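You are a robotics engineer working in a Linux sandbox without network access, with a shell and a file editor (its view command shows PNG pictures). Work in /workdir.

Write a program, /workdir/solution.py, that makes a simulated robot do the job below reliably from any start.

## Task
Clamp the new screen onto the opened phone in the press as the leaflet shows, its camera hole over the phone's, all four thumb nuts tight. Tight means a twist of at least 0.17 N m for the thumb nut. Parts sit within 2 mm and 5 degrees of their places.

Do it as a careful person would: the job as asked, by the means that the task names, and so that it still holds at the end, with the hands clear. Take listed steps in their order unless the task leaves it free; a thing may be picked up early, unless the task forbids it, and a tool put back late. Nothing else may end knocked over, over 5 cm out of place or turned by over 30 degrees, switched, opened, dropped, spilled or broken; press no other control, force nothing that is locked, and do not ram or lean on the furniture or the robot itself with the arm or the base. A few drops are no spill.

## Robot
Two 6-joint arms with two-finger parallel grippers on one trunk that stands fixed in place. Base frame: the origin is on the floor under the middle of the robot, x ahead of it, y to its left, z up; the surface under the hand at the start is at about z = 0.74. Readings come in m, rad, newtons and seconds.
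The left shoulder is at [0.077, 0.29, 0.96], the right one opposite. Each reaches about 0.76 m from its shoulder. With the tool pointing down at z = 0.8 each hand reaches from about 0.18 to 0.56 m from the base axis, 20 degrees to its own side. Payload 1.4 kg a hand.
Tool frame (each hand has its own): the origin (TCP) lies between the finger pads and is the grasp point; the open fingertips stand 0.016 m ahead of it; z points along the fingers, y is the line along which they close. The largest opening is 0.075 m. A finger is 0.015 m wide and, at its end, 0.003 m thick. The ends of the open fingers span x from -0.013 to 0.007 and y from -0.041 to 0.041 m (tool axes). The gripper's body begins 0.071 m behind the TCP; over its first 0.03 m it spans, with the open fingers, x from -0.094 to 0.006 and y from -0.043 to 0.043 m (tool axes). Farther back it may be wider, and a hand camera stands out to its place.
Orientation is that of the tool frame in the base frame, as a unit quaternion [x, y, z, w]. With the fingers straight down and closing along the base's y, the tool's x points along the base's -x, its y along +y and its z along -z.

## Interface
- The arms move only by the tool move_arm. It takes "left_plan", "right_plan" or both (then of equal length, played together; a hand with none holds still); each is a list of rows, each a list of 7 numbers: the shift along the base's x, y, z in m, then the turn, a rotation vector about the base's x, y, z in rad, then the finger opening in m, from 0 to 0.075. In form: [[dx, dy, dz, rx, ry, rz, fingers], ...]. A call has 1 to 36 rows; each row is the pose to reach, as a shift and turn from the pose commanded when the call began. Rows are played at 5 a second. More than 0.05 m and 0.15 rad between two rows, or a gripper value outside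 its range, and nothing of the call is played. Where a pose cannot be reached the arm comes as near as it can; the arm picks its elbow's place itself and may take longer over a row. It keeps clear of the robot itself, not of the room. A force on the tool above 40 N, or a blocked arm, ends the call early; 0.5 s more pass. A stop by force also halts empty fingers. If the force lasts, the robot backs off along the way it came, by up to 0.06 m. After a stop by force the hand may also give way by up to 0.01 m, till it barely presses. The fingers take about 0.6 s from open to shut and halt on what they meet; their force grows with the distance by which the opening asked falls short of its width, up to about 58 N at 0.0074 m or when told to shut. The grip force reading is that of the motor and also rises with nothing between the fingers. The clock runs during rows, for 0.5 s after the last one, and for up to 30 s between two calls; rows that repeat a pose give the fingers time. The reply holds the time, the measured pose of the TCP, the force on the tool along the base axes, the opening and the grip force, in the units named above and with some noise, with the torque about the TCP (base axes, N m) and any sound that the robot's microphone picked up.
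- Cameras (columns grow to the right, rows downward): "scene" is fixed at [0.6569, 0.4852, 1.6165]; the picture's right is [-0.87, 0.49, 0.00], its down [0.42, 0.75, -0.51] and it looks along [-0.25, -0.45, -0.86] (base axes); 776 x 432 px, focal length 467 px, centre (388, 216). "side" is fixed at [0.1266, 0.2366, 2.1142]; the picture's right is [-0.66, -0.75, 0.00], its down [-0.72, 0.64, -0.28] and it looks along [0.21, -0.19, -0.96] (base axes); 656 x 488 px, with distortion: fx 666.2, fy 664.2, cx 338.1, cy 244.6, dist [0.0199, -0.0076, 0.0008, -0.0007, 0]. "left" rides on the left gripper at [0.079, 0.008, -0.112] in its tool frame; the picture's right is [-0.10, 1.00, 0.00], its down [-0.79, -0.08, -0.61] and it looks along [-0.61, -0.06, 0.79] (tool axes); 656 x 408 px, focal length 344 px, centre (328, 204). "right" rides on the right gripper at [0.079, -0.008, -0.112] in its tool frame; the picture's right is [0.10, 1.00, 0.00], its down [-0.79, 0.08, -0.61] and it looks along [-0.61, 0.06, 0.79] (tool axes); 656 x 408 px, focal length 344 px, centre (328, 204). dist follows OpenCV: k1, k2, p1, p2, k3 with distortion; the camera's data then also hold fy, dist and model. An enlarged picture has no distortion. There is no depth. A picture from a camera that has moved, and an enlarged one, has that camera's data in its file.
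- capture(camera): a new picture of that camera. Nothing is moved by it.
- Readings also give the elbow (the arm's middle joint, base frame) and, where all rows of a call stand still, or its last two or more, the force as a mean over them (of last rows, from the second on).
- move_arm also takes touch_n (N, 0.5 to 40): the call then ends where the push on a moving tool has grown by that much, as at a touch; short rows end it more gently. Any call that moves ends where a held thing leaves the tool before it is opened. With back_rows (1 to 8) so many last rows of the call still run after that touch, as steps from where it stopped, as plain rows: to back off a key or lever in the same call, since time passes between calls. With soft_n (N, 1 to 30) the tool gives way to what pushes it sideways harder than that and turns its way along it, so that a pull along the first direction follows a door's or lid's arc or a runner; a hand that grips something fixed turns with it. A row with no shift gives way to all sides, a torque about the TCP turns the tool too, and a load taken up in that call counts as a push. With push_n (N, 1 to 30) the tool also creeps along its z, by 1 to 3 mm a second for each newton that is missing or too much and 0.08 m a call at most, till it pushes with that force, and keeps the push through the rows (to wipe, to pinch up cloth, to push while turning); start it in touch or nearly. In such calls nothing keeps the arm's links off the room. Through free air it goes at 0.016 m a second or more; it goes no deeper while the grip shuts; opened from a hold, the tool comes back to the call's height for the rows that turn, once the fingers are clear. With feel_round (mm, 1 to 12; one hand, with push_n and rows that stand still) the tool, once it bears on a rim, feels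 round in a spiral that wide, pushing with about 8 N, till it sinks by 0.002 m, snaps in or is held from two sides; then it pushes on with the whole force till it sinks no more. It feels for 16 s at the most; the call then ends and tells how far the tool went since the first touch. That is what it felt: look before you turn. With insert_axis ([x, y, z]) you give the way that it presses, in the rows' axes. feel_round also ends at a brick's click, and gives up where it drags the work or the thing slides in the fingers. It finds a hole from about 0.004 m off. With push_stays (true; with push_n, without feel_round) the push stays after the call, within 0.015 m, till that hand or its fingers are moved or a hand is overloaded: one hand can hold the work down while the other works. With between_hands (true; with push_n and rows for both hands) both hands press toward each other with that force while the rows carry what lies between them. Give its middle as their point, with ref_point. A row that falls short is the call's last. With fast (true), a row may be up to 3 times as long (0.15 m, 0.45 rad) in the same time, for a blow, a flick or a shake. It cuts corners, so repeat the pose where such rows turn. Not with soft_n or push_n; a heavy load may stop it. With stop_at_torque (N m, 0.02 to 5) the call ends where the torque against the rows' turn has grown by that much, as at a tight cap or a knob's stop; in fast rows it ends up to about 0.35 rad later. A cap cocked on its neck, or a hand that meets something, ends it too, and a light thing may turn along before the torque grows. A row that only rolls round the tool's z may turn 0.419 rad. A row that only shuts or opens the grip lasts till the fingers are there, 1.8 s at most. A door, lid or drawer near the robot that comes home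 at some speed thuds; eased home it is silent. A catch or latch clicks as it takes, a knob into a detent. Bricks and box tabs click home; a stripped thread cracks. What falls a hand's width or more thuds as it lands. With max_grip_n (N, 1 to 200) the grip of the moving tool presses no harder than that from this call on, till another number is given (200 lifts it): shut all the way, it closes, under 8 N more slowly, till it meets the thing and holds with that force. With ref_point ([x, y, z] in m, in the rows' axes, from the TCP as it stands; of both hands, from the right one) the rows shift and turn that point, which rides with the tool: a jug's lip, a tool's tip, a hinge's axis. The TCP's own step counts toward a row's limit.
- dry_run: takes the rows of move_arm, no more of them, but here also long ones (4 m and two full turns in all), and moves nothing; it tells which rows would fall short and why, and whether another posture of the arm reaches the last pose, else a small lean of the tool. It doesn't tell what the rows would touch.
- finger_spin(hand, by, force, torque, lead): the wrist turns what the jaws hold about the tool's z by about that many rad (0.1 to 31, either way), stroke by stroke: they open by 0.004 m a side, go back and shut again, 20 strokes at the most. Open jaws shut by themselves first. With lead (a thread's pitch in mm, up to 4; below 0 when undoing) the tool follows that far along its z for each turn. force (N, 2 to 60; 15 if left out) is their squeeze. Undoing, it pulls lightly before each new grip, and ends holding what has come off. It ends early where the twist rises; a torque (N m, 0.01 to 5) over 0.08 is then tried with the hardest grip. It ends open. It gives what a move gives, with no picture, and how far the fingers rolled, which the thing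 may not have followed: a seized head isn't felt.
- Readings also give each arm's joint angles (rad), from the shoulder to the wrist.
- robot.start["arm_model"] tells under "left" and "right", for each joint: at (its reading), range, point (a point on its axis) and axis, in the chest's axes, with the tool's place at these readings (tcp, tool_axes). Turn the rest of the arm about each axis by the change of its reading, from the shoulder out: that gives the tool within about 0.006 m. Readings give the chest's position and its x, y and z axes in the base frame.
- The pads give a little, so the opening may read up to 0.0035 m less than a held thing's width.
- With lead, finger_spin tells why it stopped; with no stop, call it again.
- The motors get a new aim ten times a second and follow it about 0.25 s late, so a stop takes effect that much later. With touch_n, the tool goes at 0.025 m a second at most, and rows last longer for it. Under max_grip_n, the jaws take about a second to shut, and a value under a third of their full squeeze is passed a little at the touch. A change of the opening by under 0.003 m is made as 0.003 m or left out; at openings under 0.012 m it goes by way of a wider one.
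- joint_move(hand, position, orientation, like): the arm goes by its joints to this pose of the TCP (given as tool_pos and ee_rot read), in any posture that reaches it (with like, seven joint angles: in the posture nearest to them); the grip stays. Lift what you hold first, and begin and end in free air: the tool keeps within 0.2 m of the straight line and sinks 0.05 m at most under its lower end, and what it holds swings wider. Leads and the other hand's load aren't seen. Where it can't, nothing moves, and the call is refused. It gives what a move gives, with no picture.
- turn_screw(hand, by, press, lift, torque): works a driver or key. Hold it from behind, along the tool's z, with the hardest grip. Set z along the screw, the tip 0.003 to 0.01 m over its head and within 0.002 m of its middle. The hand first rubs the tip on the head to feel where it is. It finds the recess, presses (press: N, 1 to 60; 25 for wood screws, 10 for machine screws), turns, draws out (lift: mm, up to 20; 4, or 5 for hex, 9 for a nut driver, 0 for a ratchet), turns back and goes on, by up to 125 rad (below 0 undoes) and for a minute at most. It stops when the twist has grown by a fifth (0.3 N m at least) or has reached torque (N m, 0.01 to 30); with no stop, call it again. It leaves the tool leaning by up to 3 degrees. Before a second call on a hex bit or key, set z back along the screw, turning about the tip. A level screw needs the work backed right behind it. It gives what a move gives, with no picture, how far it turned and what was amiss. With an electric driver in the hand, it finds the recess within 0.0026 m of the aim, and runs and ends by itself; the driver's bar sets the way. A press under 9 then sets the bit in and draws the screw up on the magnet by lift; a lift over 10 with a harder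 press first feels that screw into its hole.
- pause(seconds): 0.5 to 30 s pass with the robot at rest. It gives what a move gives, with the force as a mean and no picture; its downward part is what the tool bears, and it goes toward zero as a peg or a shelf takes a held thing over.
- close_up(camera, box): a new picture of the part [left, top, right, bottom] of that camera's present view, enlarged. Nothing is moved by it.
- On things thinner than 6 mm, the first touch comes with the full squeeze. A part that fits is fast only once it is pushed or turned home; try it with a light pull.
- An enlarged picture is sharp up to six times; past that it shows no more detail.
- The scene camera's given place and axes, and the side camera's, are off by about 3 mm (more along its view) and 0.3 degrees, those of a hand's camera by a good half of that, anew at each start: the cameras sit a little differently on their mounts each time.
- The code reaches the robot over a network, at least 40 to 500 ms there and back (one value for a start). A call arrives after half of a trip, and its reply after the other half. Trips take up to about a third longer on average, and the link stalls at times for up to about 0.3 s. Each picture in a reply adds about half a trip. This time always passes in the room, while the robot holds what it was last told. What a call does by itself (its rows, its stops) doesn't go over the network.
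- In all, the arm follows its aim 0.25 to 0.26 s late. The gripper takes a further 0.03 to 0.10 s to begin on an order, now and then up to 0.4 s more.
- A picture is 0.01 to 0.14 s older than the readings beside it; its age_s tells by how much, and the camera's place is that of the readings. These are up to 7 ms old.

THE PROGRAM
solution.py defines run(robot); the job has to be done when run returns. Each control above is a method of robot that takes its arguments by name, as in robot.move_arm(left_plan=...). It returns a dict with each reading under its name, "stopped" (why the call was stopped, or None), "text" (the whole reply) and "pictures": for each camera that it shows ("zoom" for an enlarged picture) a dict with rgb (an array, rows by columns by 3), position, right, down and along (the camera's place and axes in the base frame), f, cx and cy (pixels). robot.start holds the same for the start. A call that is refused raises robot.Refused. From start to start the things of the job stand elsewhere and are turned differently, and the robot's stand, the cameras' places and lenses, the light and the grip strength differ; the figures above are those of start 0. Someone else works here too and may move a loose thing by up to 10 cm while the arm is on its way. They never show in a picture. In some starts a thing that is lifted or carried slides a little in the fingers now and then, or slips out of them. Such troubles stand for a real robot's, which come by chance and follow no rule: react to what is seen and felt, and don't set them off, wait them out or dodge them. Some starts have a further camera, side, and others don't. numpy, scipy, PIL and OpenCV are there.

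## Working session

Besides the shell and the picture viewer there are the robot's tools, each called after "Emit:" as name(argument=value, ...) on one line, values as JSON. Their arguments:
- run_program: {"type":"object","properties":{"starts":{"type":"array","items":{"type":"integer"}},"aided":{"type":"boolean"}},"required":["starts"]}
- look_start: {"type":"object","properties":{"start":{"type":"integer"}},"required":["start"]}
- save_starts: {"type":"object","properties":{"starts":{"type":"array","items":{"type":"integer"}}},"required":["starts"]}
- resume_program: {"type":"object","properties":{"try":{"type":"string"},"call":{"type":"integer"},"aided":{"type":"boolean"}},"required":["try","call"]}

Start 0 reads:
time_s: 0.0
left_tool_pos: [0.3068, 0.1328, 0.9602]
left_ee_rot: [0.003, 1.0, 0.0, 0.002]
left_ft_force: [0.6, 0.4, -0.3]
left_ft_torque: [0.02, 0.01, 0.01]
left_gripper_width: 0.0751
left_grip_force: 0.2
left_joint angles: [0.524, 0.241, 0.0, 1.634, 1.264, 1.573, 0.518]
left_elbow: [0.132, 0.2592, 1.216]
right_tool_pos: [0.2617, -0.4628, 1.0016]
right_ee_rot: [0.001, 1.0, -0.008, 0.001]
right_ft_force: [0.7, 0.3, -1.0]
right_ft_torque: [-0.05, 0.02, -0.04]
right_gripper_width: 0.0751
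right_grip_force: 0.1
right_joint angles: [-0.578, 0.079, 0.0, 1.658, 1.395, 1.583, -0.576]
right_elbow: [0.094, -0.322, 1.2231]
chest position: [0.0001, 0.0001, 0.9598]
chest axes: [[1.0, 0.0004, 0.0], [-0.0004, 1.0, 0.0], [0.0, 0.0, 1.0]]
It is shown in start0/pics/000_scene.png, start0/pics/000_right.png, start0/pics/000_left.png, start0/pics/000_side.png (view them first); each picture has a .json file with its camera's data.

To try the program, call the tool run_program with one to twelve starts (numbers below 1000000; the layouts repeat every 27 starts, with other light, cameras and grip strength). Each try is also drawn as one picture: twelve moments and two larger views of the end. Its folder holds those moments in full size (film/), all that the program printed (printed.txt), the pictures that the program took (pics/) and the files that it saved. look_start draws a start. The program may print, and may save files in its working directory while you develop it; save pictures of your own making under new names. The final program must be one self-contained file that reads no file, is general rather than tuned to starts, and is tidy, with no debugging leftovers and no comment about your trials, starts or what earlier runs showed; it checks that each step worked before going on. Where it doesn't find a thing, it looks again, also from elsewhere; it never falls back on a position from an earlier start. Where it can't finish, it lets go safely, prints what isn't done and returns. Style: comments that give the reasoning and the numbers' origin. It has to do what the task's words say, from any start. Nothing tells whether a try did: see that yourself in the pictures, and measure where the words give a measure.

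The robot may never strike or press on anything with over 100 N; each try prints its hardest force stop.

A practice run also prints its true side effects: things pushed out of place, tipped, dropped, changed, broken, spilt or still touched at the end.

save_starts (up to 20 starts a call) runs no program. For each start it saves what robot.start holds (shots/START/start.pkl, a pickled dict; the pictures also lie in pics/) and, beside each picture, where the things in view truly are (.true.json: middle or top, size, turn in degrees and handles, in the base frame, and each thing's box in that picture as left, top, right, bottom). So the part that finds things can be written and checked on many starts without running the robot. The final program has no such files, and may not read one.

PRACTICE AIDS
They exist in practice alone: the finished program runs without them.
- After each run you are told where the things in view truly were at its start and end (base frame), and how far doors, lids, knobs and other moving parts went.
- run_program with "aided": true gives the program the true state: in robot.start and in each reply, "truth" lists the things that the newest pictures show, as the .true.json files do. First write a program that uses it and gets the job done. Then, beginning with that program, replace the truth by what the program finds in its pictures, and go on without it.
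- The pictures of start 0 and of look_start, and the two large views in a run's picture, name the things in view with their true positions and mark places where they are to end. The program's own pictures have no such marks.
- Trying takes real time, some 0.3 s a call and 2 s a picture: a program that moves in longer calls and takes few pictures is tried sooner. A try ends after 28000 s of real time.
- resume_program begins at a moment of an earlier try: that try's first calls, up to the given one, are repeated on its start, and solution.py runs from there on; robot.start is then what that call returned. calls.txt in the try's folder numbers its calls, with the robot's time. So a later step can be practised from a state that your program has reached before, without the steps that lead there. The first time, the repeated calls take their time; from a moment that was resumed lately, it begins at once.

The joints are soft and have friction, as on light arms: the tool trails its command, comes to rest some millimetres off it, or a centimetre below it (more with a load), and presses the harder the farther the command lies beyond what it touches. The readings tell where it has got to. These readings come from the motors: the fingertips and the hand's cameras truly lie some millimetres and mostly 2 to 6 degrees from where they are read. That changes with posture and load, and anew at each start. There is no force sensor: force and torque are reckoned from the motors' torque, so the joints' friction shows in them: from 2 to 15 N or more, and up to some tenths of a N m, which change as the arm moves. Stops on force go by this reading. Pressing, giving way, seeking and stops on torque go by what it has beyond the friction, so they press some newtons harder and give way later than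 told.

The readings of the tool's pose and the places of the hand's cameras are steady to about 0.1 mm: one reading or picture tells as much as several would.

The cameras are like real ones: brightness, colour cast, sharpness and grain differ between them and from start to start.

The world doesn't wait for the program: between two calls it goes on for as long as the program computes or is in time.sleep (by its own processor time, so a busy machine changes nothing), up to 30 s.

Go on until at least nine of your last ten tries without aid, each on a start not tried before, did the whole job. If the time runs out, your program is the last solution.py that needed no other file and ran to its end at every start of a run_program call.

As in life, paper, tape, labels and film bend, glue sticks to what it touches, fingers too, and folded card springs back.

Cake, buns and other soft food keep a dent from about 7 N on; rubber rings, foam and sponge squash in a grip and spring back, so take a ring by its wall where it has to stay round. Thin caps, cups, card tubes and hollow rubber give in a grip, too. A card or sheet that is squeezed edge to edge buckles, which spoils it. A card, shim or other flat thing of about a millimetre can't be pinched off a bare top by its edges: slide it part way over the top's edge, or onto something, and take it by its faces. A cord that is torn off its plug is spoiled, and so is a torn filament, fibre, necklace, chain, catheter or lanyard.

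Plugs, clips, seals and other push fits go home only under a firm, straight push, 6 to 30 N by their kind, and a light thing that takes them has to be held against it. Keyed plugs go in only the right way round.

```bash
cd /workdir; ls -laR . | head -50; cat start0/pics/*.json; nproc; python3 -c "import cv2, scipy, numpy; print(cv2.__version__, scipy.__version__, numpy.__version__)"
```

```text
.:
total 16
drwxr-xr-x  4 agent agent 4096 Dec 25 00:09 .
drwxr-xr-x 22 root  root  4096 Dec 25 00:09 ..
drwxr-xr-x  2 agent agent 4096 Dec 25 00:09 pics
drwxr-xr-x  3 agent agent 4096 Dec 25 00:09 start0

./pics:
total 8
drwxr-xr-x 2 agent agent 4096 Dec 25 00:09 .
drwxr-xr-x 4 agent agent 4096 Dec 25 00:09 ..

./start0:
total 12
drwxr-xr-x 3 agent agent 4096 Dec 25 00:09 .
drwxr-xr-x 4 agent agent 4096 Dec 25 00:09 ..
drwxr-xr-x 2 agent agent 4096 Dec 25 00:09 pics

./start0/pics:
total 1732
drwxr-xr-x 2 agent agent   4096 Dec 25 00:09 .
drwxr-xr-x 3 agent agent   4096 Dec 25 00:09 ..
-rw-r--r-- 1 agent agent    199 Jan  1  1970 000_left.json
-rw-r--r-- 1 agent agent 407900 Jan  1  1970 000_left.png
-rw-r--r-- 1 agent agent    199 Jan  1  1970 000_right.json
-rw-r--r-- 1 agent agent 355074 Jan  1  1970 000_right.png
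-rw-r--r-- 1 agent agent    198 Jan  1  1970 000_scene.json
-rw-r--r-- 1 agent agent 493591 Jan  1  1970 000_scene.png
-rw-r--r-- 1 agent agent    276 Jan  1  1970 000_side.json
-rw-r--r-- 1 agent agent 487331 Jan  1  1970 000_side.png
{"position": [0.2273, 0.1419, 1.0716], "right": [0.1027, 0.9947, -0.0013], "down": [0.7839, -0.0802, 0.6158], "along": [0.6124, -0.0642, -0.788], "f": 343.8, "cx": 328.0, "cy": 204.0, "age_s": 0.044}{"position": [0.182, -0.4681, 1.1151], "right": [-0.0948, 0.9954, -0.0173], "down": [0.7867, 0.0854, 0.6115], "along": [0.6101, 0.0444, -0.7911], "f": 343.8, "cx": 328.0, "cy": 204.0, "age_s": 0.045}{"position": [0.6569, 0.4852, 1.6165], "right": [-0.8745, 0.4851, 0.0], "down": [0.4166, 0.7511, -0.5122], "along": [-0.2485, -0.4479, -0.8589], "f": 467.4, "cx": 388.0, "cy": 216.0, "age_s": 0.035}{"position": [0.1266, 0.2366, 2.1142], "right": [-0.6646, -0.7472, 0.0], "down": [-0.717, 0.6377, -0.2813], "along": [0.2102, -0.187, -0.9596], "f": 666.2, "cx": 338.1, "cy": 244.6, "fy": 664.2, "dist": [0.0199, -0.0076, 0.0008, -0.0007, 0], "model": "radial", "age_s": 0.026}2
4.12.0 1.16.1 2.3.5
```

View /workdir/start0/pics/000_scene.png

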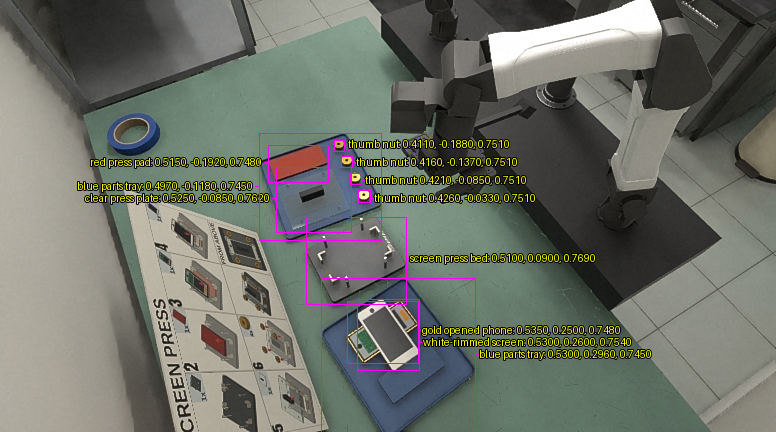

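View /workdir/start0/pics/000_right.png

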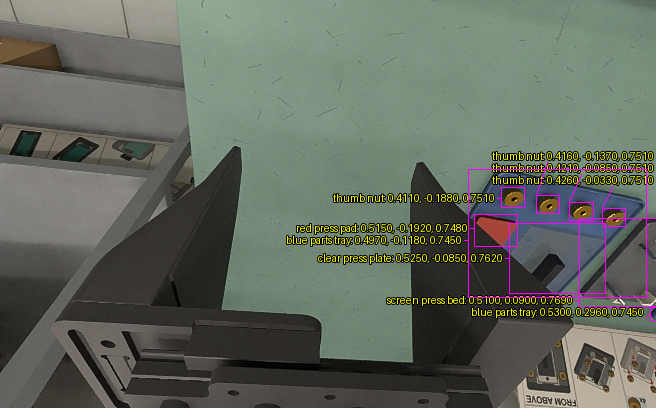

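View /workdir/start0/pics/000_left.png

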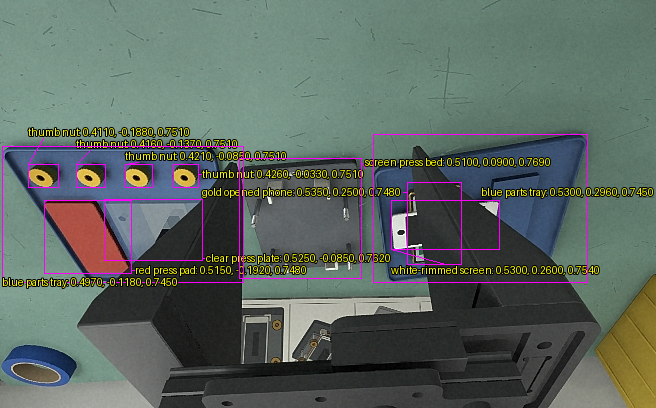

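View /workdir/start0/pics/000_side.png

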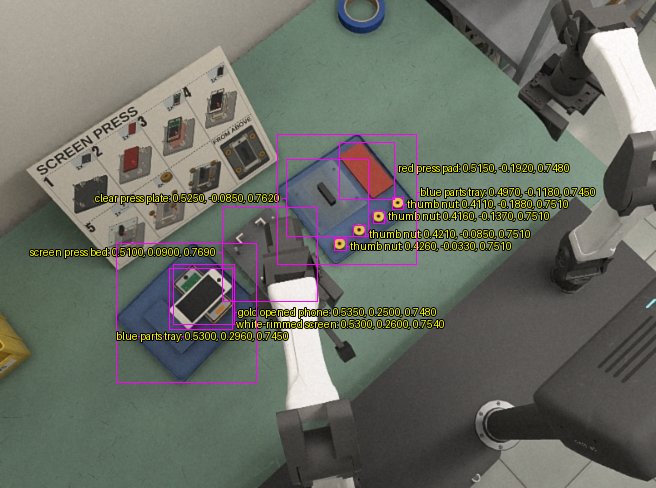

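Emit:
save_starts(starts=[0,1,2,3,4,5,6,7,8,9,10,11,12,13,14,15,16,17,18,19])

```text
shots/0: start.pkl, pics/000_scene.true.json, pics/000_right.true.json, pics/000_left.true.json, pics/000_side.true.json
shots/1: start.pkl, pics/000_scene.true.json, pics/000_right.true.json, pics/000_left.true.json, pics/000_side.true.json
shots/2: start.pkl, pics/000_scene.true.json, pics/000_right.true.json, pics/000_left.true.json, pics/000_side.true.json
shots/3: start.pkl, pics/000_scene.true.json, pics/000_right.true.json, pics/000_left.true.json, pics/000_side.true.json
shots/4: start.pkl, pics/000_scene.true.json, pics/000_right.true.json, pics/000_left.true.json, pics/000_side.true.json
shots/5: start.pkl, pics/000_scene.true.json, pics/000_right.true.json, pics/000_left.true.json, pics/000_side.true.json
shots/6: start.pkl, pics/000_scene.true.json, pics/000_right.true.json, pics/000_left.true.json, pics/000_side.true.json
shots/7: start.pkl, pics/000_scene.true.json, pics/000_right.true.json, pics/000_left.true.json, pics/000_side.true.json
shots/8: start.pkl, pics/000_scene.true.json, pics/000_right.true.json, pics/000_left.true.json, pics/000_side.true.json
shots/9: start.pkl, pics/000_scene.true.json, pics/000_right.true.json, pics/000_left.true.json, pics/000_side.true.json
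shots/10: start.pkl, pics/000_scene.true.json, pics/000_right.true.json, pics/000_left.true.json, pics/000_side.true.json
shots/11: start.pkl, pics/000_scene.true.json, pics/000_right.true.json, pics/000_left.true.json, pics/000_side.true.json
shots/12: start.pkl, pics/000_scene.true.json, pics/000_right.true.json, pics/000_left.true.json, pics/000_side.true.json
shots/13: start.pkl, pics/000_scene.true.json, pics/000_right.true.json, pics/000_left.true.json, pics/000_side.true.json
shots/14: start.pkl, pics/000_scene.true.json, pics/000_right.true.json, pics/000_left.true.json, pics/000_side.true.json
shots/15: start.pkl, pics/000_scene.true.json, pics/000_right.true.json, pics/000_left.true.json, pics/000_side.true.json
shots/16: start.pkl, pics/000_scene.true.json, pics/000_right.true.json, pics/000_left.true.json, pics/000_side.true.json
shots/17: start.pkl, pics/000_scene.true.json, pics/000_right.true.json, pics/000_left.true.json, pics/000_side.true.json
shots/18: start.pkl, pics/000_scene.true.json, pics/000_right.true.json, pics/000_left.true.json, pics/000_side.true.json
shots/19: start.pkl, pics/000_scene.true.json, pics/000_right.true.json, pics/000_left.true.json, pics/000_side.true.json
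```

```bash
cd /workdir; cat > solution.py <<'EOF'
import numpy as np, cv2, pickle
def run(robot):
    s = robot.start
    print({k:(v if k not in ('pictures',) else list(v)) for k,v in s.items()})
    print([m for m in dir(robot) if not m.startswith('_')])
    for cam, box in [('scene',[110,190,340,432]),('scene',[120,195,280,320]),('scene',[140,300,330,432]),('side',[20,40,290,280]),('side',[20,120,150,230]),('side',[130,40,260,150]),('side',[80,170,200,275]),('side',[170,110,290,210]),('scene',[300,210,420,310]),('scene',[330,280,450,400]),('scene',[255,125,385,245])]:
        r = robot.close_up(camera=cam, box=box)
        print(r['text'])
        print({k:(v.shape if k=='rgb' else v) for k,v in r['pictures']['zoom'].items()})
EOF
```

```text
(no output)
```

Emit:
run_program(starts=[0], aided=true)

```text
start 0: the program ran to its end; ended at 4 s after 11 calls; force stops 0; side effects: none; picture: runs/002_start0/film.png
truly, at the start (base frame, m): red press pad middle [0.515, -0.192, 0.748], turned -95.0 degrees; gold opened phone middle [0.535, 0.25, 0.748], turned -84.0 degrees; white-rimmed screen middle [0.53, 0.26, 0.754], turned -175.0 degrees; clear press plate middle [0.525, -0.085, 0.762], turned -95.0 degrees; thumb nut middle [0.426, -0.033, 0.751], turned -95.0 degrees; thumb nut middle [0.421, -0.085, 0.751], turned -95.0 degrees; thumb nut middle [0.416, -0.137, 0.751], turned -95.0 degrees; thumb nut middle [0.411, -0.188, 0.751], turned -95.0 degrees; screen press bed middle [0.51, 0.09, 0.769], turned -90.0 degrees; blue parts tray middle [0.53, 0.296, 0.745], turned -84.0 degrees; blue parts tray middle [0.497, -0.118, 0.745], turned -95.0 degrees
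truly, at the end (base frame, m): red press pad middle [0.515, -0.192, 0.748], turned -95.0 degrees; gold opened phone middle [0.535, 0.25, 0.748], turned -84.0 degrees; white-rimmed screen middle [0.53, 0.26, 0.754], turned -175.0 degrees; clear press plate middle [0.525, -0.085, 0.762], turned -95.0 degrees; thumb nut middle [0.426, -0.033, 0.751], turned -95.0 degrees; thumb nut middle [0.421, -0.085, 0.751], turned -95.0 degrees; thumb nut middle [0.416, -0.137, 0.751], turned -95.0 degrees; thumb nut middle [0.411, -0.188, 0.751], turned -95.0 degrees; screen press bed middle [0.51, 0.09, 0.769], turned -90.0 degrees; blue parts tray middle [0.53, 0.296, 0.745], turned -84.0 degrees; blue parts tray middle [0.497, -0.118, 0.745], turned -95.0 degrees
 1529.7, 'cx': 888.7, 'cy': -274.9, 'age_s': 0.032, 'rgb': (432, 776, 3)}
2.03 times; it has an f, cx and cy of its own
{'position': array([0.1266, 0.2366, 2.1142]), 'right': array([-0.6646, -0.7472,  0.    ]), 'down': array([-0.717 ,  0.6377, -0.2813]), 'along': array([ 0.2102, -0.187 , -0.9596]), 'f': 1354.0, 'cx': 687.8, 'cy': 416.5, 'age_s': 0.031, 'rgb': (489, 656, 3)}
4.44 times; it has an f, cx and cy of its own
{'position': array([0.1266, 0.2366, 2.1142]), 'right': array([-0.6646, -0.7472,  0.    ]), 'down': array([-0.717 ,  0.6377, -0.2813]), 'along': array([ 0.2102, -0.187 , -0.9596]), 'f': 2958.2, 'cx': 1447.1, 'cy': 553.9, 'age_s': 0.038, 'rgb': (489, 656, 3)}
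4.44 times; it has an f, cx and cy of its own
{'position': array([0.1266, 0.2366, 2.1142]), 'right': array([-0.6646, -0.7472,  0.    ]), 'down': array([-0.717 ,  0.6377, -0.2813]), 'along': array([ 0.2102, -0.187 , -0.9596]), 'f': 2955.9, 'cx': 961.2, 'cy': 909.0, 'age_s': 0.021, 'rgb': (489, 656, 3)}
4.65 times; it has an f, cx and cy of its own
{'position': array([0.1266, 0.2366, 2.1142]), 'right': array([-0.6646, -0.7472,  0.    ]), 'down': array([-0.717 ,  0.6377, -0.2813]), 'along': array([ 0.2102, -0.187 , -0.9596]), 'f': 3095.8, 'cx': 1245.7, 'cy': 347.2, 'age_s': 0.028, 'rgb': (489, 656, 3)}
4.87 times; it has an f, cx and cy of its own
{'position': array([0.1266, 0.2366, 2.1142]), 'right': array([-0.6646, -0.7472,  0.    ]), 'down': array([-0.717 ,  0.6377, -0.2813]), 'along': array([ 0.2102, -0.187 , -0.9596]), 'f': 3246.9, 'cx': 853.9, 'cy': 657.7, 'age_s': 0.049, 'rgb': (489, 656, 3)}
4.32 times; it has an f, cx and cy of its own
{'position': array([0.6569, 0.4852, 1.6165]), 'right': array([-0.8745,  0.4851,  0.    ]), 'down': array([ 0.4166,  0.7511, -0.5122]), 'along': array([-0.2485, -0.4479, -0.8589]), 'f': 2019.2, 'cx': 509.0, 'cy': 25.9, 'age_s': 0.031, 'rgb': (432, 776, 3)}
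3.60 times; it has an f, cx and cy of its own
{'position': array([0.6569, 0.4852, 1.6165]), 'right': array([-0.8745,  0.4851,  0.    ]), 'down': array([ 0.4166,  0.7511, -0.5122]), 'along': array([-0.2485, -0.4479, -0.8589]), 'f': 1682.6, 'cx': 380.8, 'cy': -230.4, 'age_s': 0.025, 'rgb': (432, 776, 3)}
3.60 times; it has an f, cx and cy of its own
{'position': array([0.6569, 0.4852, 1.6165]), 'right': array([-0.8745,  0.4851,  0.    ]), 'down': array([ 0.4166,  0.7511, -0.5122]), 'along': array([-0.2485, -0.4479, -0.8589]), 'f': 1682.6, 'cx': 632.8, 'cy': 327.6, 'age_s': 0.045, 'rgb': (432, 776, 3)}
```

```bash
cd /workdir; ls -R runs; head -c 9000 runs/002_start0/printed.txt; cat shots/0/pics/000_scene.true.json
```

```text
runs:
002_start0

runs/002_start0:
calls.txt
film
film.png
pics
printed.txt
solution.py

runs/002_start0/film:
00_0s.png
01_0s.png
02_0s.png
03_0s.png
04_0s.png
05_0s.png
06_4s.png
07_4s.png
08_4s.png
09_4s.png
10_4s.png
11_4s.png

runs/002_start0/pics:
000_left.json
000_left.png
000_right.json
000_right.png
000_scene.json
000_scene.png
000_side.json
000_side.png
001_zoom.json
001_zoom.png
002_zoom.json
002_zoom.png
003_zoom.json
003_zoom.png
004_zoom.json
004_zoom.png
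005_zoom.json
005_zoom.png
006_zoom.json
006_zoom.png
007_zoom.json
007_zoom.png
008_zoom.json
008_zoom.png
009_zoom.json
009_zoom.png
010_zoom.json
010_zoom.png
011_zoom.json
011_zoom.png
{'stopped': None, 'text': 'time_s: 0.0\nleft_tool_pos: [0.3068, 0.1328, 0.9602]\nleft_ee_rot: [0.003, 1.0, 0.0, 0.002]\nleft_ft_force: [0.6, 0.4, -0.3]\nleft_ft_torque: [0.02, 0.01, 0.01]\nleft_gripper_width: 0.0751\nleft_grip_force: 0.2\nleft_joint angles: [0.524, 0.241, 0.0, 1.634, 1.264, 1.573, 0.518]\nleft_elbow: [0.132, 0.2592, 1.216]\nright_tool_pos: [0.2617, -0.4628, 1.0016]\nright_ee_rot: [0.001, 1.0, -0.008, 0.001]\nright_ft_force: [0.7, 0.3, -1.0]\nright_ft_torque: [-0.05, 0.02, -0.04]\nright_gripper_width: 0.0751\nright_grip_force: 0.1\nright_joint angles: [-0.578, 0.079, 0.0, 1.658, 1.395, 1.583, -0.576]\nright_elbow: [0.094, -0.322, 1.2231]\nchest position: [0.0001, 0.0001, 0.9598]\nchest axes: [[1.0, 0.0004, 0.0], [-0.0004, 1.0, 0.0], [0.0, 0.0, 1.0]]', 'time_s': 0.0, 'left_tool_pos': [0.3068, 0.1328, 0.9602], 'left_ee_rot': [0.003, 1.0, 0.0, 0.002], 'left_ft_force': [0.6, 0.4, -0.3], 'left_ft_torque': [0.02, 0.01, 0.01], 'left_gripper_width': 0.0751, 'left_grip_force': 0.2, 'left_joint angles': [0.524, 0.241, 0.0, 1.634, 1.264, 1.573, 0.518], 'left_elbow': [0.132, 0.2592, 1.216], 'right_tool_pos': [0.2617, -0.4628, 1.0016], 'right_ee_rot': [0.001, 1.0, -0.008, 0.001], 'right_ft_force': [0.7, 0.3, -1.0], 'right_ft_torque': [-0.05, 0.02, -0.04], 'right_gripper_width': 0.0751, 'right_grip_force': 0.1, 'right_joint angles': [-0.578, 0.079, 0.0, 1.658, 1.395, 1.583, -0.576], 'right_elbow': [0.094, -0.322, 1.2231], 'chest position': [0.0001, 0.0001, 0.9598], 'chest axes': [[1.0, 0.0004, 0.0], [-0.0004, 1.0, 0.0], [0.0, 0.0, 1.0]], 'truth': [{'name': 'red press pad', 'centre':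 [0.515, -0.192, 0.748], 'size': [0.06, 0.126, 0.008], 'yaw': -95.0, 'tilt': 0, 'foot_top_z': [0.744, 0.752]}, {'name': 'gold opened phone', 'centre': [0.535, 0.25, 0.748], 'size': [0.06, 0.126, 0.009], 'yaw': -84.0, 'tilt': 0, 'foot_top_z': [0.744, 0.753]}, {'name': 'white-rimmed screen', 'centre': [0.53, 0.26, 0.754], 'size': [0.06, 0.126, 0.003], 'yaw': -175.0, 'tilt': 0, 'foot_top_z': [0.753, 0.756]}, {'name': 'clear press plate', 'centre': [0.525, -0.085, 0.762], 'size': [0.124, 0.132, 0.036], 'yaw': -95.0, 'tilt': 0, 'foot_top_z': [0.744, 0.78]}, {'name': 'thumb nut', 'centre': [0.426, -0.033, 0.751], 'size': [0.024, 0.024, 0.015], 'yaw': -95.0, 'tilt': 0, 'foot_top_z': [0.744, 0.759]}, {'name': 'thumb nut', 'centre': [0.421, -0.085, 0.751], 'size': [0.024, 0.024, 0.015], 'yaw': -95.0, 'tilt': 0, 'foot_top_z': [0.744, 0.759]}, {'name': 'thumb nut', 'centre': [0.416, -0.137, 0.751], 'size': [0.024, 0.024, 0.015], 'yaw': -95.0, 'tilt': 0, 'foot_top_z': [0.744, 0.759]}, {'name': 'thumb nut', 'centre': [0.411, -0.188, 0.751], 'size': [0.024, 0.024, 0.015], 'yaw': -95.0, 'tilt': 0, 'foot_top_z': [0.744, 0.759]}, {'name': 'screen press bed', 'centre': [0.51, 0.09, 0.769], 'size': [0.132, 0.166, 0.058], 'yaw': -90.0, 'tilt': 0, 'foot_top_z': [0.74, 0.798]}, {'name': 'blue parts tray', 'centre': [0.53, 0.296, 0.745], 'size': [0.226, 0.2, 0.011], 'yaw': -84.0, 'tilt': 0, 'foot_top_z': [0.74, 0.751]}, {'name': 'blue parts tray', 'centre': [0.497, -0.118, 0.745], 'size': [0.226, 0.22, 0.011], 'yaw': -95.0, 'tilt': 0, 'foot_top_z': [0.74, 0.751]}], 'pictures': ['scene', 'right', 'left', 'side'], 'arm_model': {'left': {'at': [0.52342, 0.24016, 0.0, 1.6331, 1.26397, 1.57254, 0.51854], 'range': [[-2.58309, 3.01942], [-1.53589, 2.05949], [0.0, 0.0], [0.03491, 3.05433], [-1.53589,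 1.53589], [0.03491, 3.10669], [-2.05949, 2.05949]], 'point': [[0.06, 0.3, -0.0409], [0.0773, 0.29, 0.0], [0.0773, 0.29, 0.0], [0.1317, 0.2586, 0.2564], [0.3497, 0.1328, 0.2407], [0.3843, 0.1129, 0.1669], [0.3502, 0.1326, 0.1314]], 'axis': [[0.0, 0.0, -1.0], [0.4998, 0.8661, 0.0], [0.0, 0.0, 0.0], [0.4998, 0.8661, 0.0], [0.4998, 0.8661, 0.0], [0.8661, -0.4998, 0.0044], [-0.0047, 0.0007, 1.0]], 'slides': [False, False, False, False, False, False, False], 'tcp': [0.3068, 0.1327, 0.0002], 'tool_axes': [[-1.0, 0.0049, -0.0047], [0.0049, 1.0, -0.0007], [0.0047, -0.0007, -1.0]]}, 'right': {'at': [-0.5784, 0.07924, 0.0, 1.65806, 1.39469, 1.58371, -0.57631], 'range': [[-2.58309, 3.01942], [-1.53589, 2.05949], [0.0, 0.0], [0.03491, 3.05433], [-1.53589, 1.53589], [0.03491, 3.10669], [-2.05949, 2.05949]], 'point': [[0.06, -0.3, -0.0409], [0.0768, -0.3109, 0.0], [0.0768, -0.3109, 0.0], [0.0942, -0.3223, 0.2632], [0.3049, -0.4598, 0.2818], [0.3386, -0.4818, 0.2081], [0.3055, -0.4608, 0.1725]], 'axis': [[0.0, 0.0, 1.0], [0.5466, 0.8374, 0.0], [0.0, 0.0, 0.0], [0.5466, 0.8374, 0.0], [0.5466, 0.8374, 0.0], [-0.8373, 0.5466, -0.0097], [0.0011, -0.016, -0.9999]], 'slides': [False, False, False, False, False, False, False], 'tcp': [0.2617, -0.4628, 0.0414], 'tool_axes': [[-1.0, 0.0021, -0.0011], [0.0021, 0.9999, -0.016], [0.0011, -0.016, -0.9999]]}}}
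['Refused', 'start']
1.79 times; it has an f, cx and cy of its own
{'position': array([0.6569, 0.4852, 1.6165]), 'right': array([-0.8745,  0.4851,  0.    ]), 'down': array([ 0.4166,  0.7511, -0.5122]), 'along': array([-0.2485, -0.4479, -0.8589]), 'f': 834.4, 'cx': 679.0, 'cy': 46.4, 'age_s': 0.015, 'rgb': (432, 776, 3)}
3.46 times; it has an f, cx and cy of its own
{'position': array([0.6569, 0.4852, 1.6165]), 'right': array([-0.8745,  0.4851,  0.    ]), 'down': array([ 0.4166,  0.7511, -0.5122]), 'along': array([-0.2485, -0.4479, -0.8589]), 'f': 1615.3, 'cx': 1037.7, 'cy': 72.6, 'age_s': 0.035, 'rgb': (432, 776, 3)}
3.27 times; it has an f, cx and cy of its own
{'position': array([0.6569, 0.4852, 1.6165]), 'right': array([-0.8745,  0.4851,  0.    ]), 'down': array([ 0.4166,  0.7511, -0.5122]), 'along': array([-0.2485, -0.4479, -0.8589]), 'f': 1529.7, 'cx': 888.7, 'cy': -274.9, 'age_s': 0.032, 'rgb': (432, 776, 3)}
2.03 times; it has an f, cx and cy of its own
{'position': array([0.1266, 0.2366, 2.1142]), 'right': array([-0.6646, -0.7472,  0.    ]), 'down': array([-0.717 ,  0.6377, -0.2813]), 'along': array([ 0.2102, -0.187 , -0.9596]), 'f': 1354.0, 'cx': 687.8, 'cy': 416.5, 'age_s': 0.031, 'rgb': (489, 656, 3)}
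4.44 times; it has an f, cx and cy of its own
{'position': array([0.1266, 0.2366, 2.1142]), 'right': array([-0.6646, -0.7472,  0.    ]), 'down': array([-0.717 ,  0.6377, -0.2813]), 'along': array([ 0.2102, -0.187 , -0.9596]), 'f': 2958.2, 'cx': 1447.1, 'cy': 553.9, 'age_s': 0.038, 'rgb': (489, 656, 3)}
4.44 times; it has an f, cx and cy of its own
{'position': array([0.1266, 0.2366, 2.1142]), 'right': array([-0.6646, -0.7472,  0.    ]), 'down': array([-0.717 ,  0.6377, -0.2813]), 'along': array([ 0.2102, -0.187 , -0.9596]), 'f': 2955.9, 'cx': 961.2, 'cy': 909.0, 'age_s': 0.021, 'rgb': (489, 656, 3)}
4.65 times; it has an f, cx and cy of its own
{'position': array([0.1266, 0.2366, 2.1142]), 'right': array([-0.6646, -0.7472,  0.    ]), 'down': array([-0.717 ,  0.6377, -0.2813]), 'along': array([ 0.2102, -0.187 , -0.9596]), 'f': 3095.8, 'cx': 1245.7, 'cy': 347.2, 'age_s': 0.028, 'rgb': (489, 656, 3)}
4.87 times; it has an f, cx and cy of its own
{'position': array([0.1266, 0.2366, 2.1142]), 'right': array([-0.6646, -0.7472,  0.    ]), 'down': array([-0.717 ,  0.6377, -0.2813]), 'along': array([ 0.2102, -0.187 , -0.9596]), 'f': 3246.9, 'cx': 853.9, 'cy': 657.7, 'age_s': 0.049, 'rgb': (489, 656, 3)}
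4.32 times; it has an f, cx and cy of its own
{'position': array([0.6569, 0.4852, 1.6165]), 'right': array([-0.8745,  0.4851,  0.    ]), 'down': array([ 0.4166,  0.7511, -0.5122]), 'along': array([-0.2485, -0.4479, -0.8589]), 'f': 2019.2, 'cx': 509.0, 'cy': 25.9, 'age_s': 0.031, 'rgb': (432, 776, 3)}
3.60 times; it has an f, cx and cy of its own
{'position': array([0.6569, 0.4852, 1.6165]), 'right': array([-0.8745,  0.4851,  0.    ]), 'down': array([ 0.4166,  0.7511, -0.5122]), 'along': array([-0.2485, -0.4479, -0.8589]), 'f': 1682.6, 'cx': 380.8, 'cy': -230.4, 'age_s': 0.025, 'rgb': (432, 776, 3)}
3.60 times; it has an f, cx and cy of its own
{'position': array([0.6569, 0.4852, 1.6165]), 'right': array([-0.8745,  0.4851,  0.    ]), 'down': array([ 0.4166,  0.7511, -0.5122]), 'along': array([-0.2485, -0.4479, -0.8589]), 'f': 1682.6, 'cx': 632.8, 'cy': 327.6, 'age_s': 0.045, 'rgb': (432, 776, 3)}
{"time_s": 0.0, "things": [{"name": "red press pad", "centre": [0.515, -0.192, 0.748], "size": [0.06, 0.126, 0.008], "yaw": -95.0, "tilt": 0, "foot_top_z": [0.744, 0.752], "box": [268, 145, 328, 182]}, {"name": "gold opened phone", "centre": [0.535, 0.25, 0.748], "size": [0.06, 0.126, 0.009], "yaw": -84.0, "tilt": 0, "foot_top_z": [0.744, 0.753], "box": [347, 301, 418, 363]}, {"name": "white-rimmed screen", "centre": [0.53, 0.26, 0.754], "size": [0.06, 0.126, 0.003], "yaw": -175.0, "tilt": 0, "foot_top_z": [0.753, 0.756], "box": [357, 299, 419, 370]}, {"name": "clear press plate", "centre": [0.525, -0.085, 0.762], "size": [0.124, 0.132, 0.036], "yaw": -95.0, "tilt": 0, "foot_top_z": [0.744, 0.78], "box": [276, 167, 351, 232]}, {"name": "thumb nut", "centre": [0.426, -0.033, 0.751], "size": [0.024, 0.024, 0.015], "yaw": -95.0, "tilt": 0, "foot_top_z": [0.744, 0.759], "box": [358,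 190, 370, 202]}, {"name": "thumb nut", "centre": [0.421, -0.085, 0.751], "size": [0.024, 0.024, 0.015], "yaw": -95.0, "tilt": 0, "foot_top_z": [0.744, 0.759], "box": [350, 173, 361, 184]}, {"name": "thumb nut", "centre": [0.416, -0.137, 0.751], "size": [0.024, 0.024, 0.015], "yaw": -95.0, "tilt": 0, "foot_top_z": [0.744, 0.759], "box": [341, 156, 352, 167]}, {"name": "thumb nut", "centre": [0.411, -0.188, 0.751], "size": [0.024, 0.024, 0.015], "yaw": -95.0, "tilt": 0, "foot_top_z": [0.744, 0.759], "box": [334, 140, 344, 151]}, {"name": "screen press bed", "centre": [0.51, 0.09, 0.769], "size": [0.132, 0.166, 0.058], "yaw": -90.0, "tilt": 0, "foot_top_z": [0.74, 0.798], "box": [306, 217, 406, 304]}, {"name": "blue parts tray", "centre": [0.53, 0.296, 0.745], "size": [0.226, 0.2, 0.011], "yaw": -84.0, "tilt": 0, "foot_top_z": [0.74, 0.751], "box": [321, 278, 475, 432]}, {"name": "blue parts tray", "centre": [0.497, -0.118, 0.745], "size": [0.226, 0.22, 0.011], "yaw": -95.0, "tilt": 0, "foot_top_z": [0.74, 0.751], "box": [259, 133, 381, 240]}]}
```

View /workdir/runs/002_start0/pics/004_zoom.png

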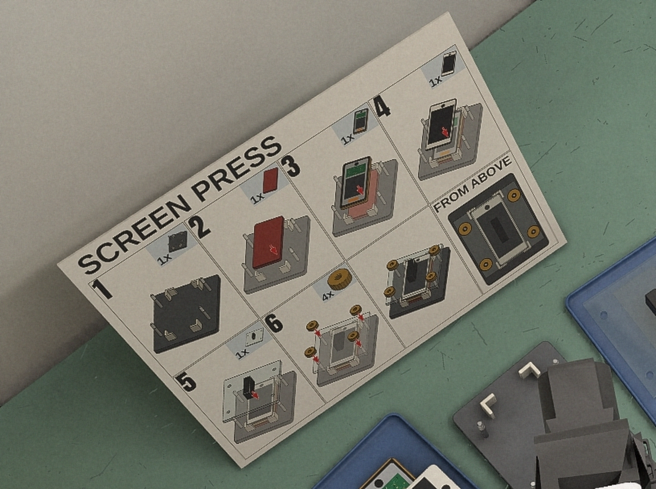

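View /workdir/runs/002_start0/pics/002_zoom.png

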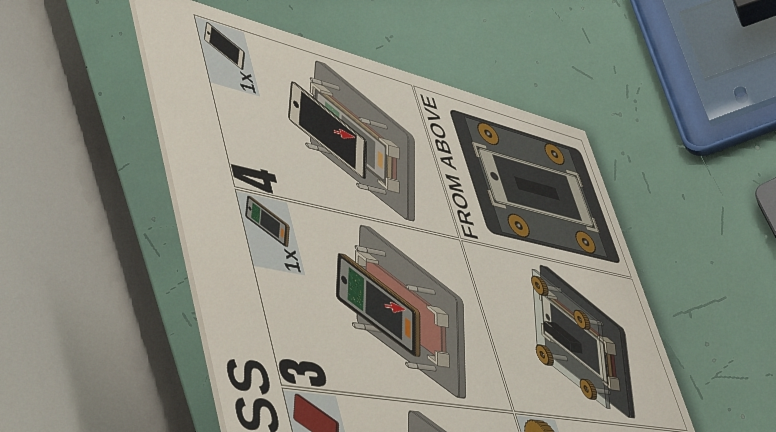

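View /workdir/runs/002_start0/pics/003_zoom.png

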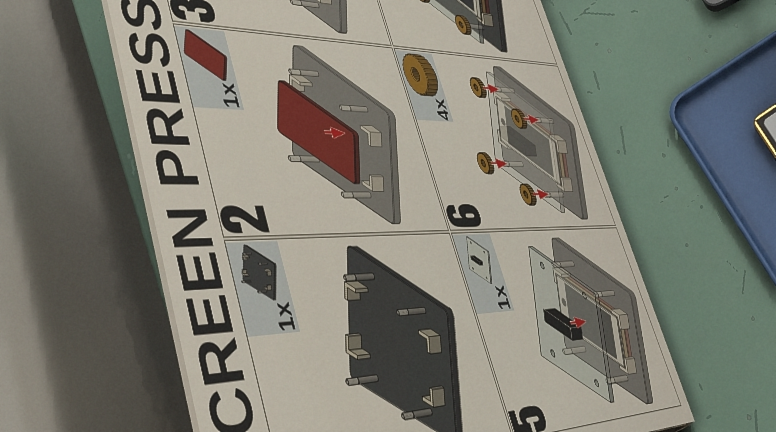

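View /workdir/runs/002_start0/pics/009_zoom.png

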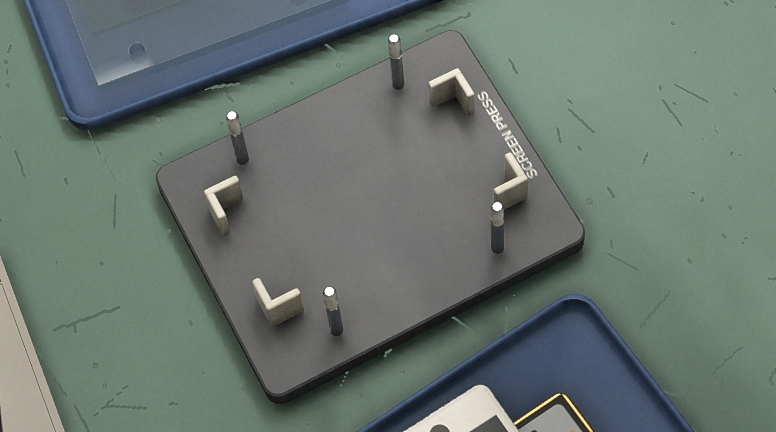

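View /workdir/runs/002_start0/pics/010_zoom.png

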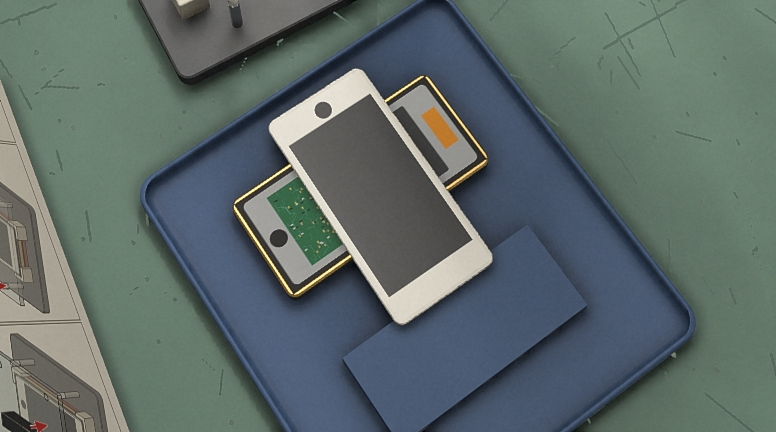

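View /workdir/runs/002_start0/pics/011_zoom.png

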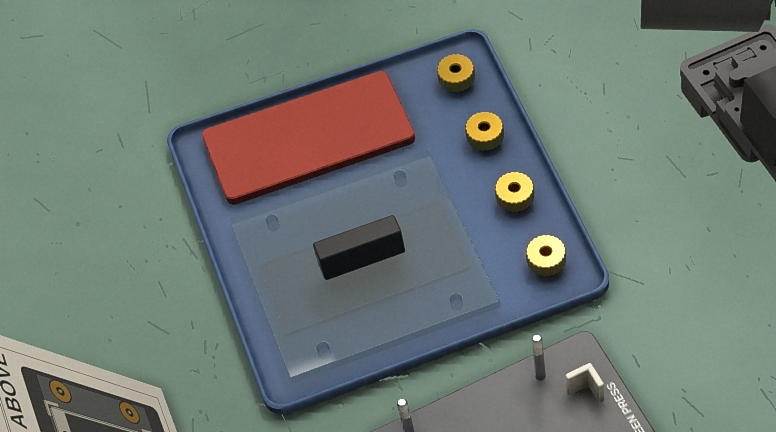

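Emit:
save_starts(starts=[27,28,29,30,31,32,33,34,35,36,37,38,39,40,41,42,43,44,45,46])

```text
shots/27: start.pkl, pics/000_scene.true.json, pics/000_right.true.json, pics/000_left.true.json, pics/000_side.true.json
shots/28: start.pkl, pics/000_scene.true.json, pics/000_right.true.json, pics/000_left.true.json, pics/000_side.true.json
shots/29: start.pkl, pics/000_scene.true.json, pics/000_right.true.json, pics/000_left.true.json, pics/000_side.true.json
shots/30: start.pkl, pics/000_scene.true.json, pics/000_right.true.json, pics/000_left.true.json, pics/000_side.true.json
shots/31: start.pkl, pics/000_scene.true.json, pics/000_right.true.json, pics/000_left.true.json, pics/000_side.true.json
shots/32: start.pkl, pics/000_scene.true.json, pics/000_right.true.json, pics/000_left.true.json, pics/000_side.true.json
shots/33: start.pkl, pics/000_scene.true.json, pics/000_right.true.json, pics/000_left.true.json, pics/000_side.true.json
shots/34: start.pkl, pics/000_scene.true.json, pics/000_right.true.json, pics/000_left.true.json, pics/000_side.true.json
shots/35: start.pkl, pics/000_scene.true.json, pics/000_right.true.json, pics/000_left.true.json, pics/000_side.true.json
shots/36: start.pkl, pics/000_scene.true.json, pics/000_right.true.json, pics/000_left.true.json, pics/000_side.true.json
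shots/37: start.pkl, pics/000_scene.true.json, pics/000_right.true.json, pics/000_left.true.json, pics/000_side.true.json
shots/38: start.pkl, pics/000_scene.true.json, pics/000_right.true.json, pics/000_left.true.json, pics/000_side.true.json
shots/39: start.pkl, pics/000_scene.true.json, pics/000_right.true.json, pics/000_left.true.json, pics/000_side.true.json
shots/40: start.pkl, pics/000_scene.true.json, pics/000_right.true.json, pics/000_left.true.json, pics/000_side.true.json
shots/41: start.pkl, pics/000_scene.true.json, pics/000_right.true.json, pics/000_left.true.json, pics/000_side.true.json
shots/42: start.pkl, pics/000_scene.true.json, pics/000_right.true.json, pics/000_left.true.json, pics/000_side.true.json
shots/43: start.pkl, pics/000_scene.true.json, pics/000_right.true.json, pics/000_left.true.json, pics/000_side.true.json
shots/44: start.pkl, pics/000_scene.true.json, pics/000_right.true.json, pics/000_left.true.json, pics/000_side.true.json
shots/45: start.pkl, pics/000_scene.true.json, pics/000_right.true.json, pics/000_left.true.json, pics/000_side.true.json
shots/46: start.pkl, pics/000_scene.true.json, pics/000_right.true.json, pics/000_left.true.json, pics/000_side.true.json
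```

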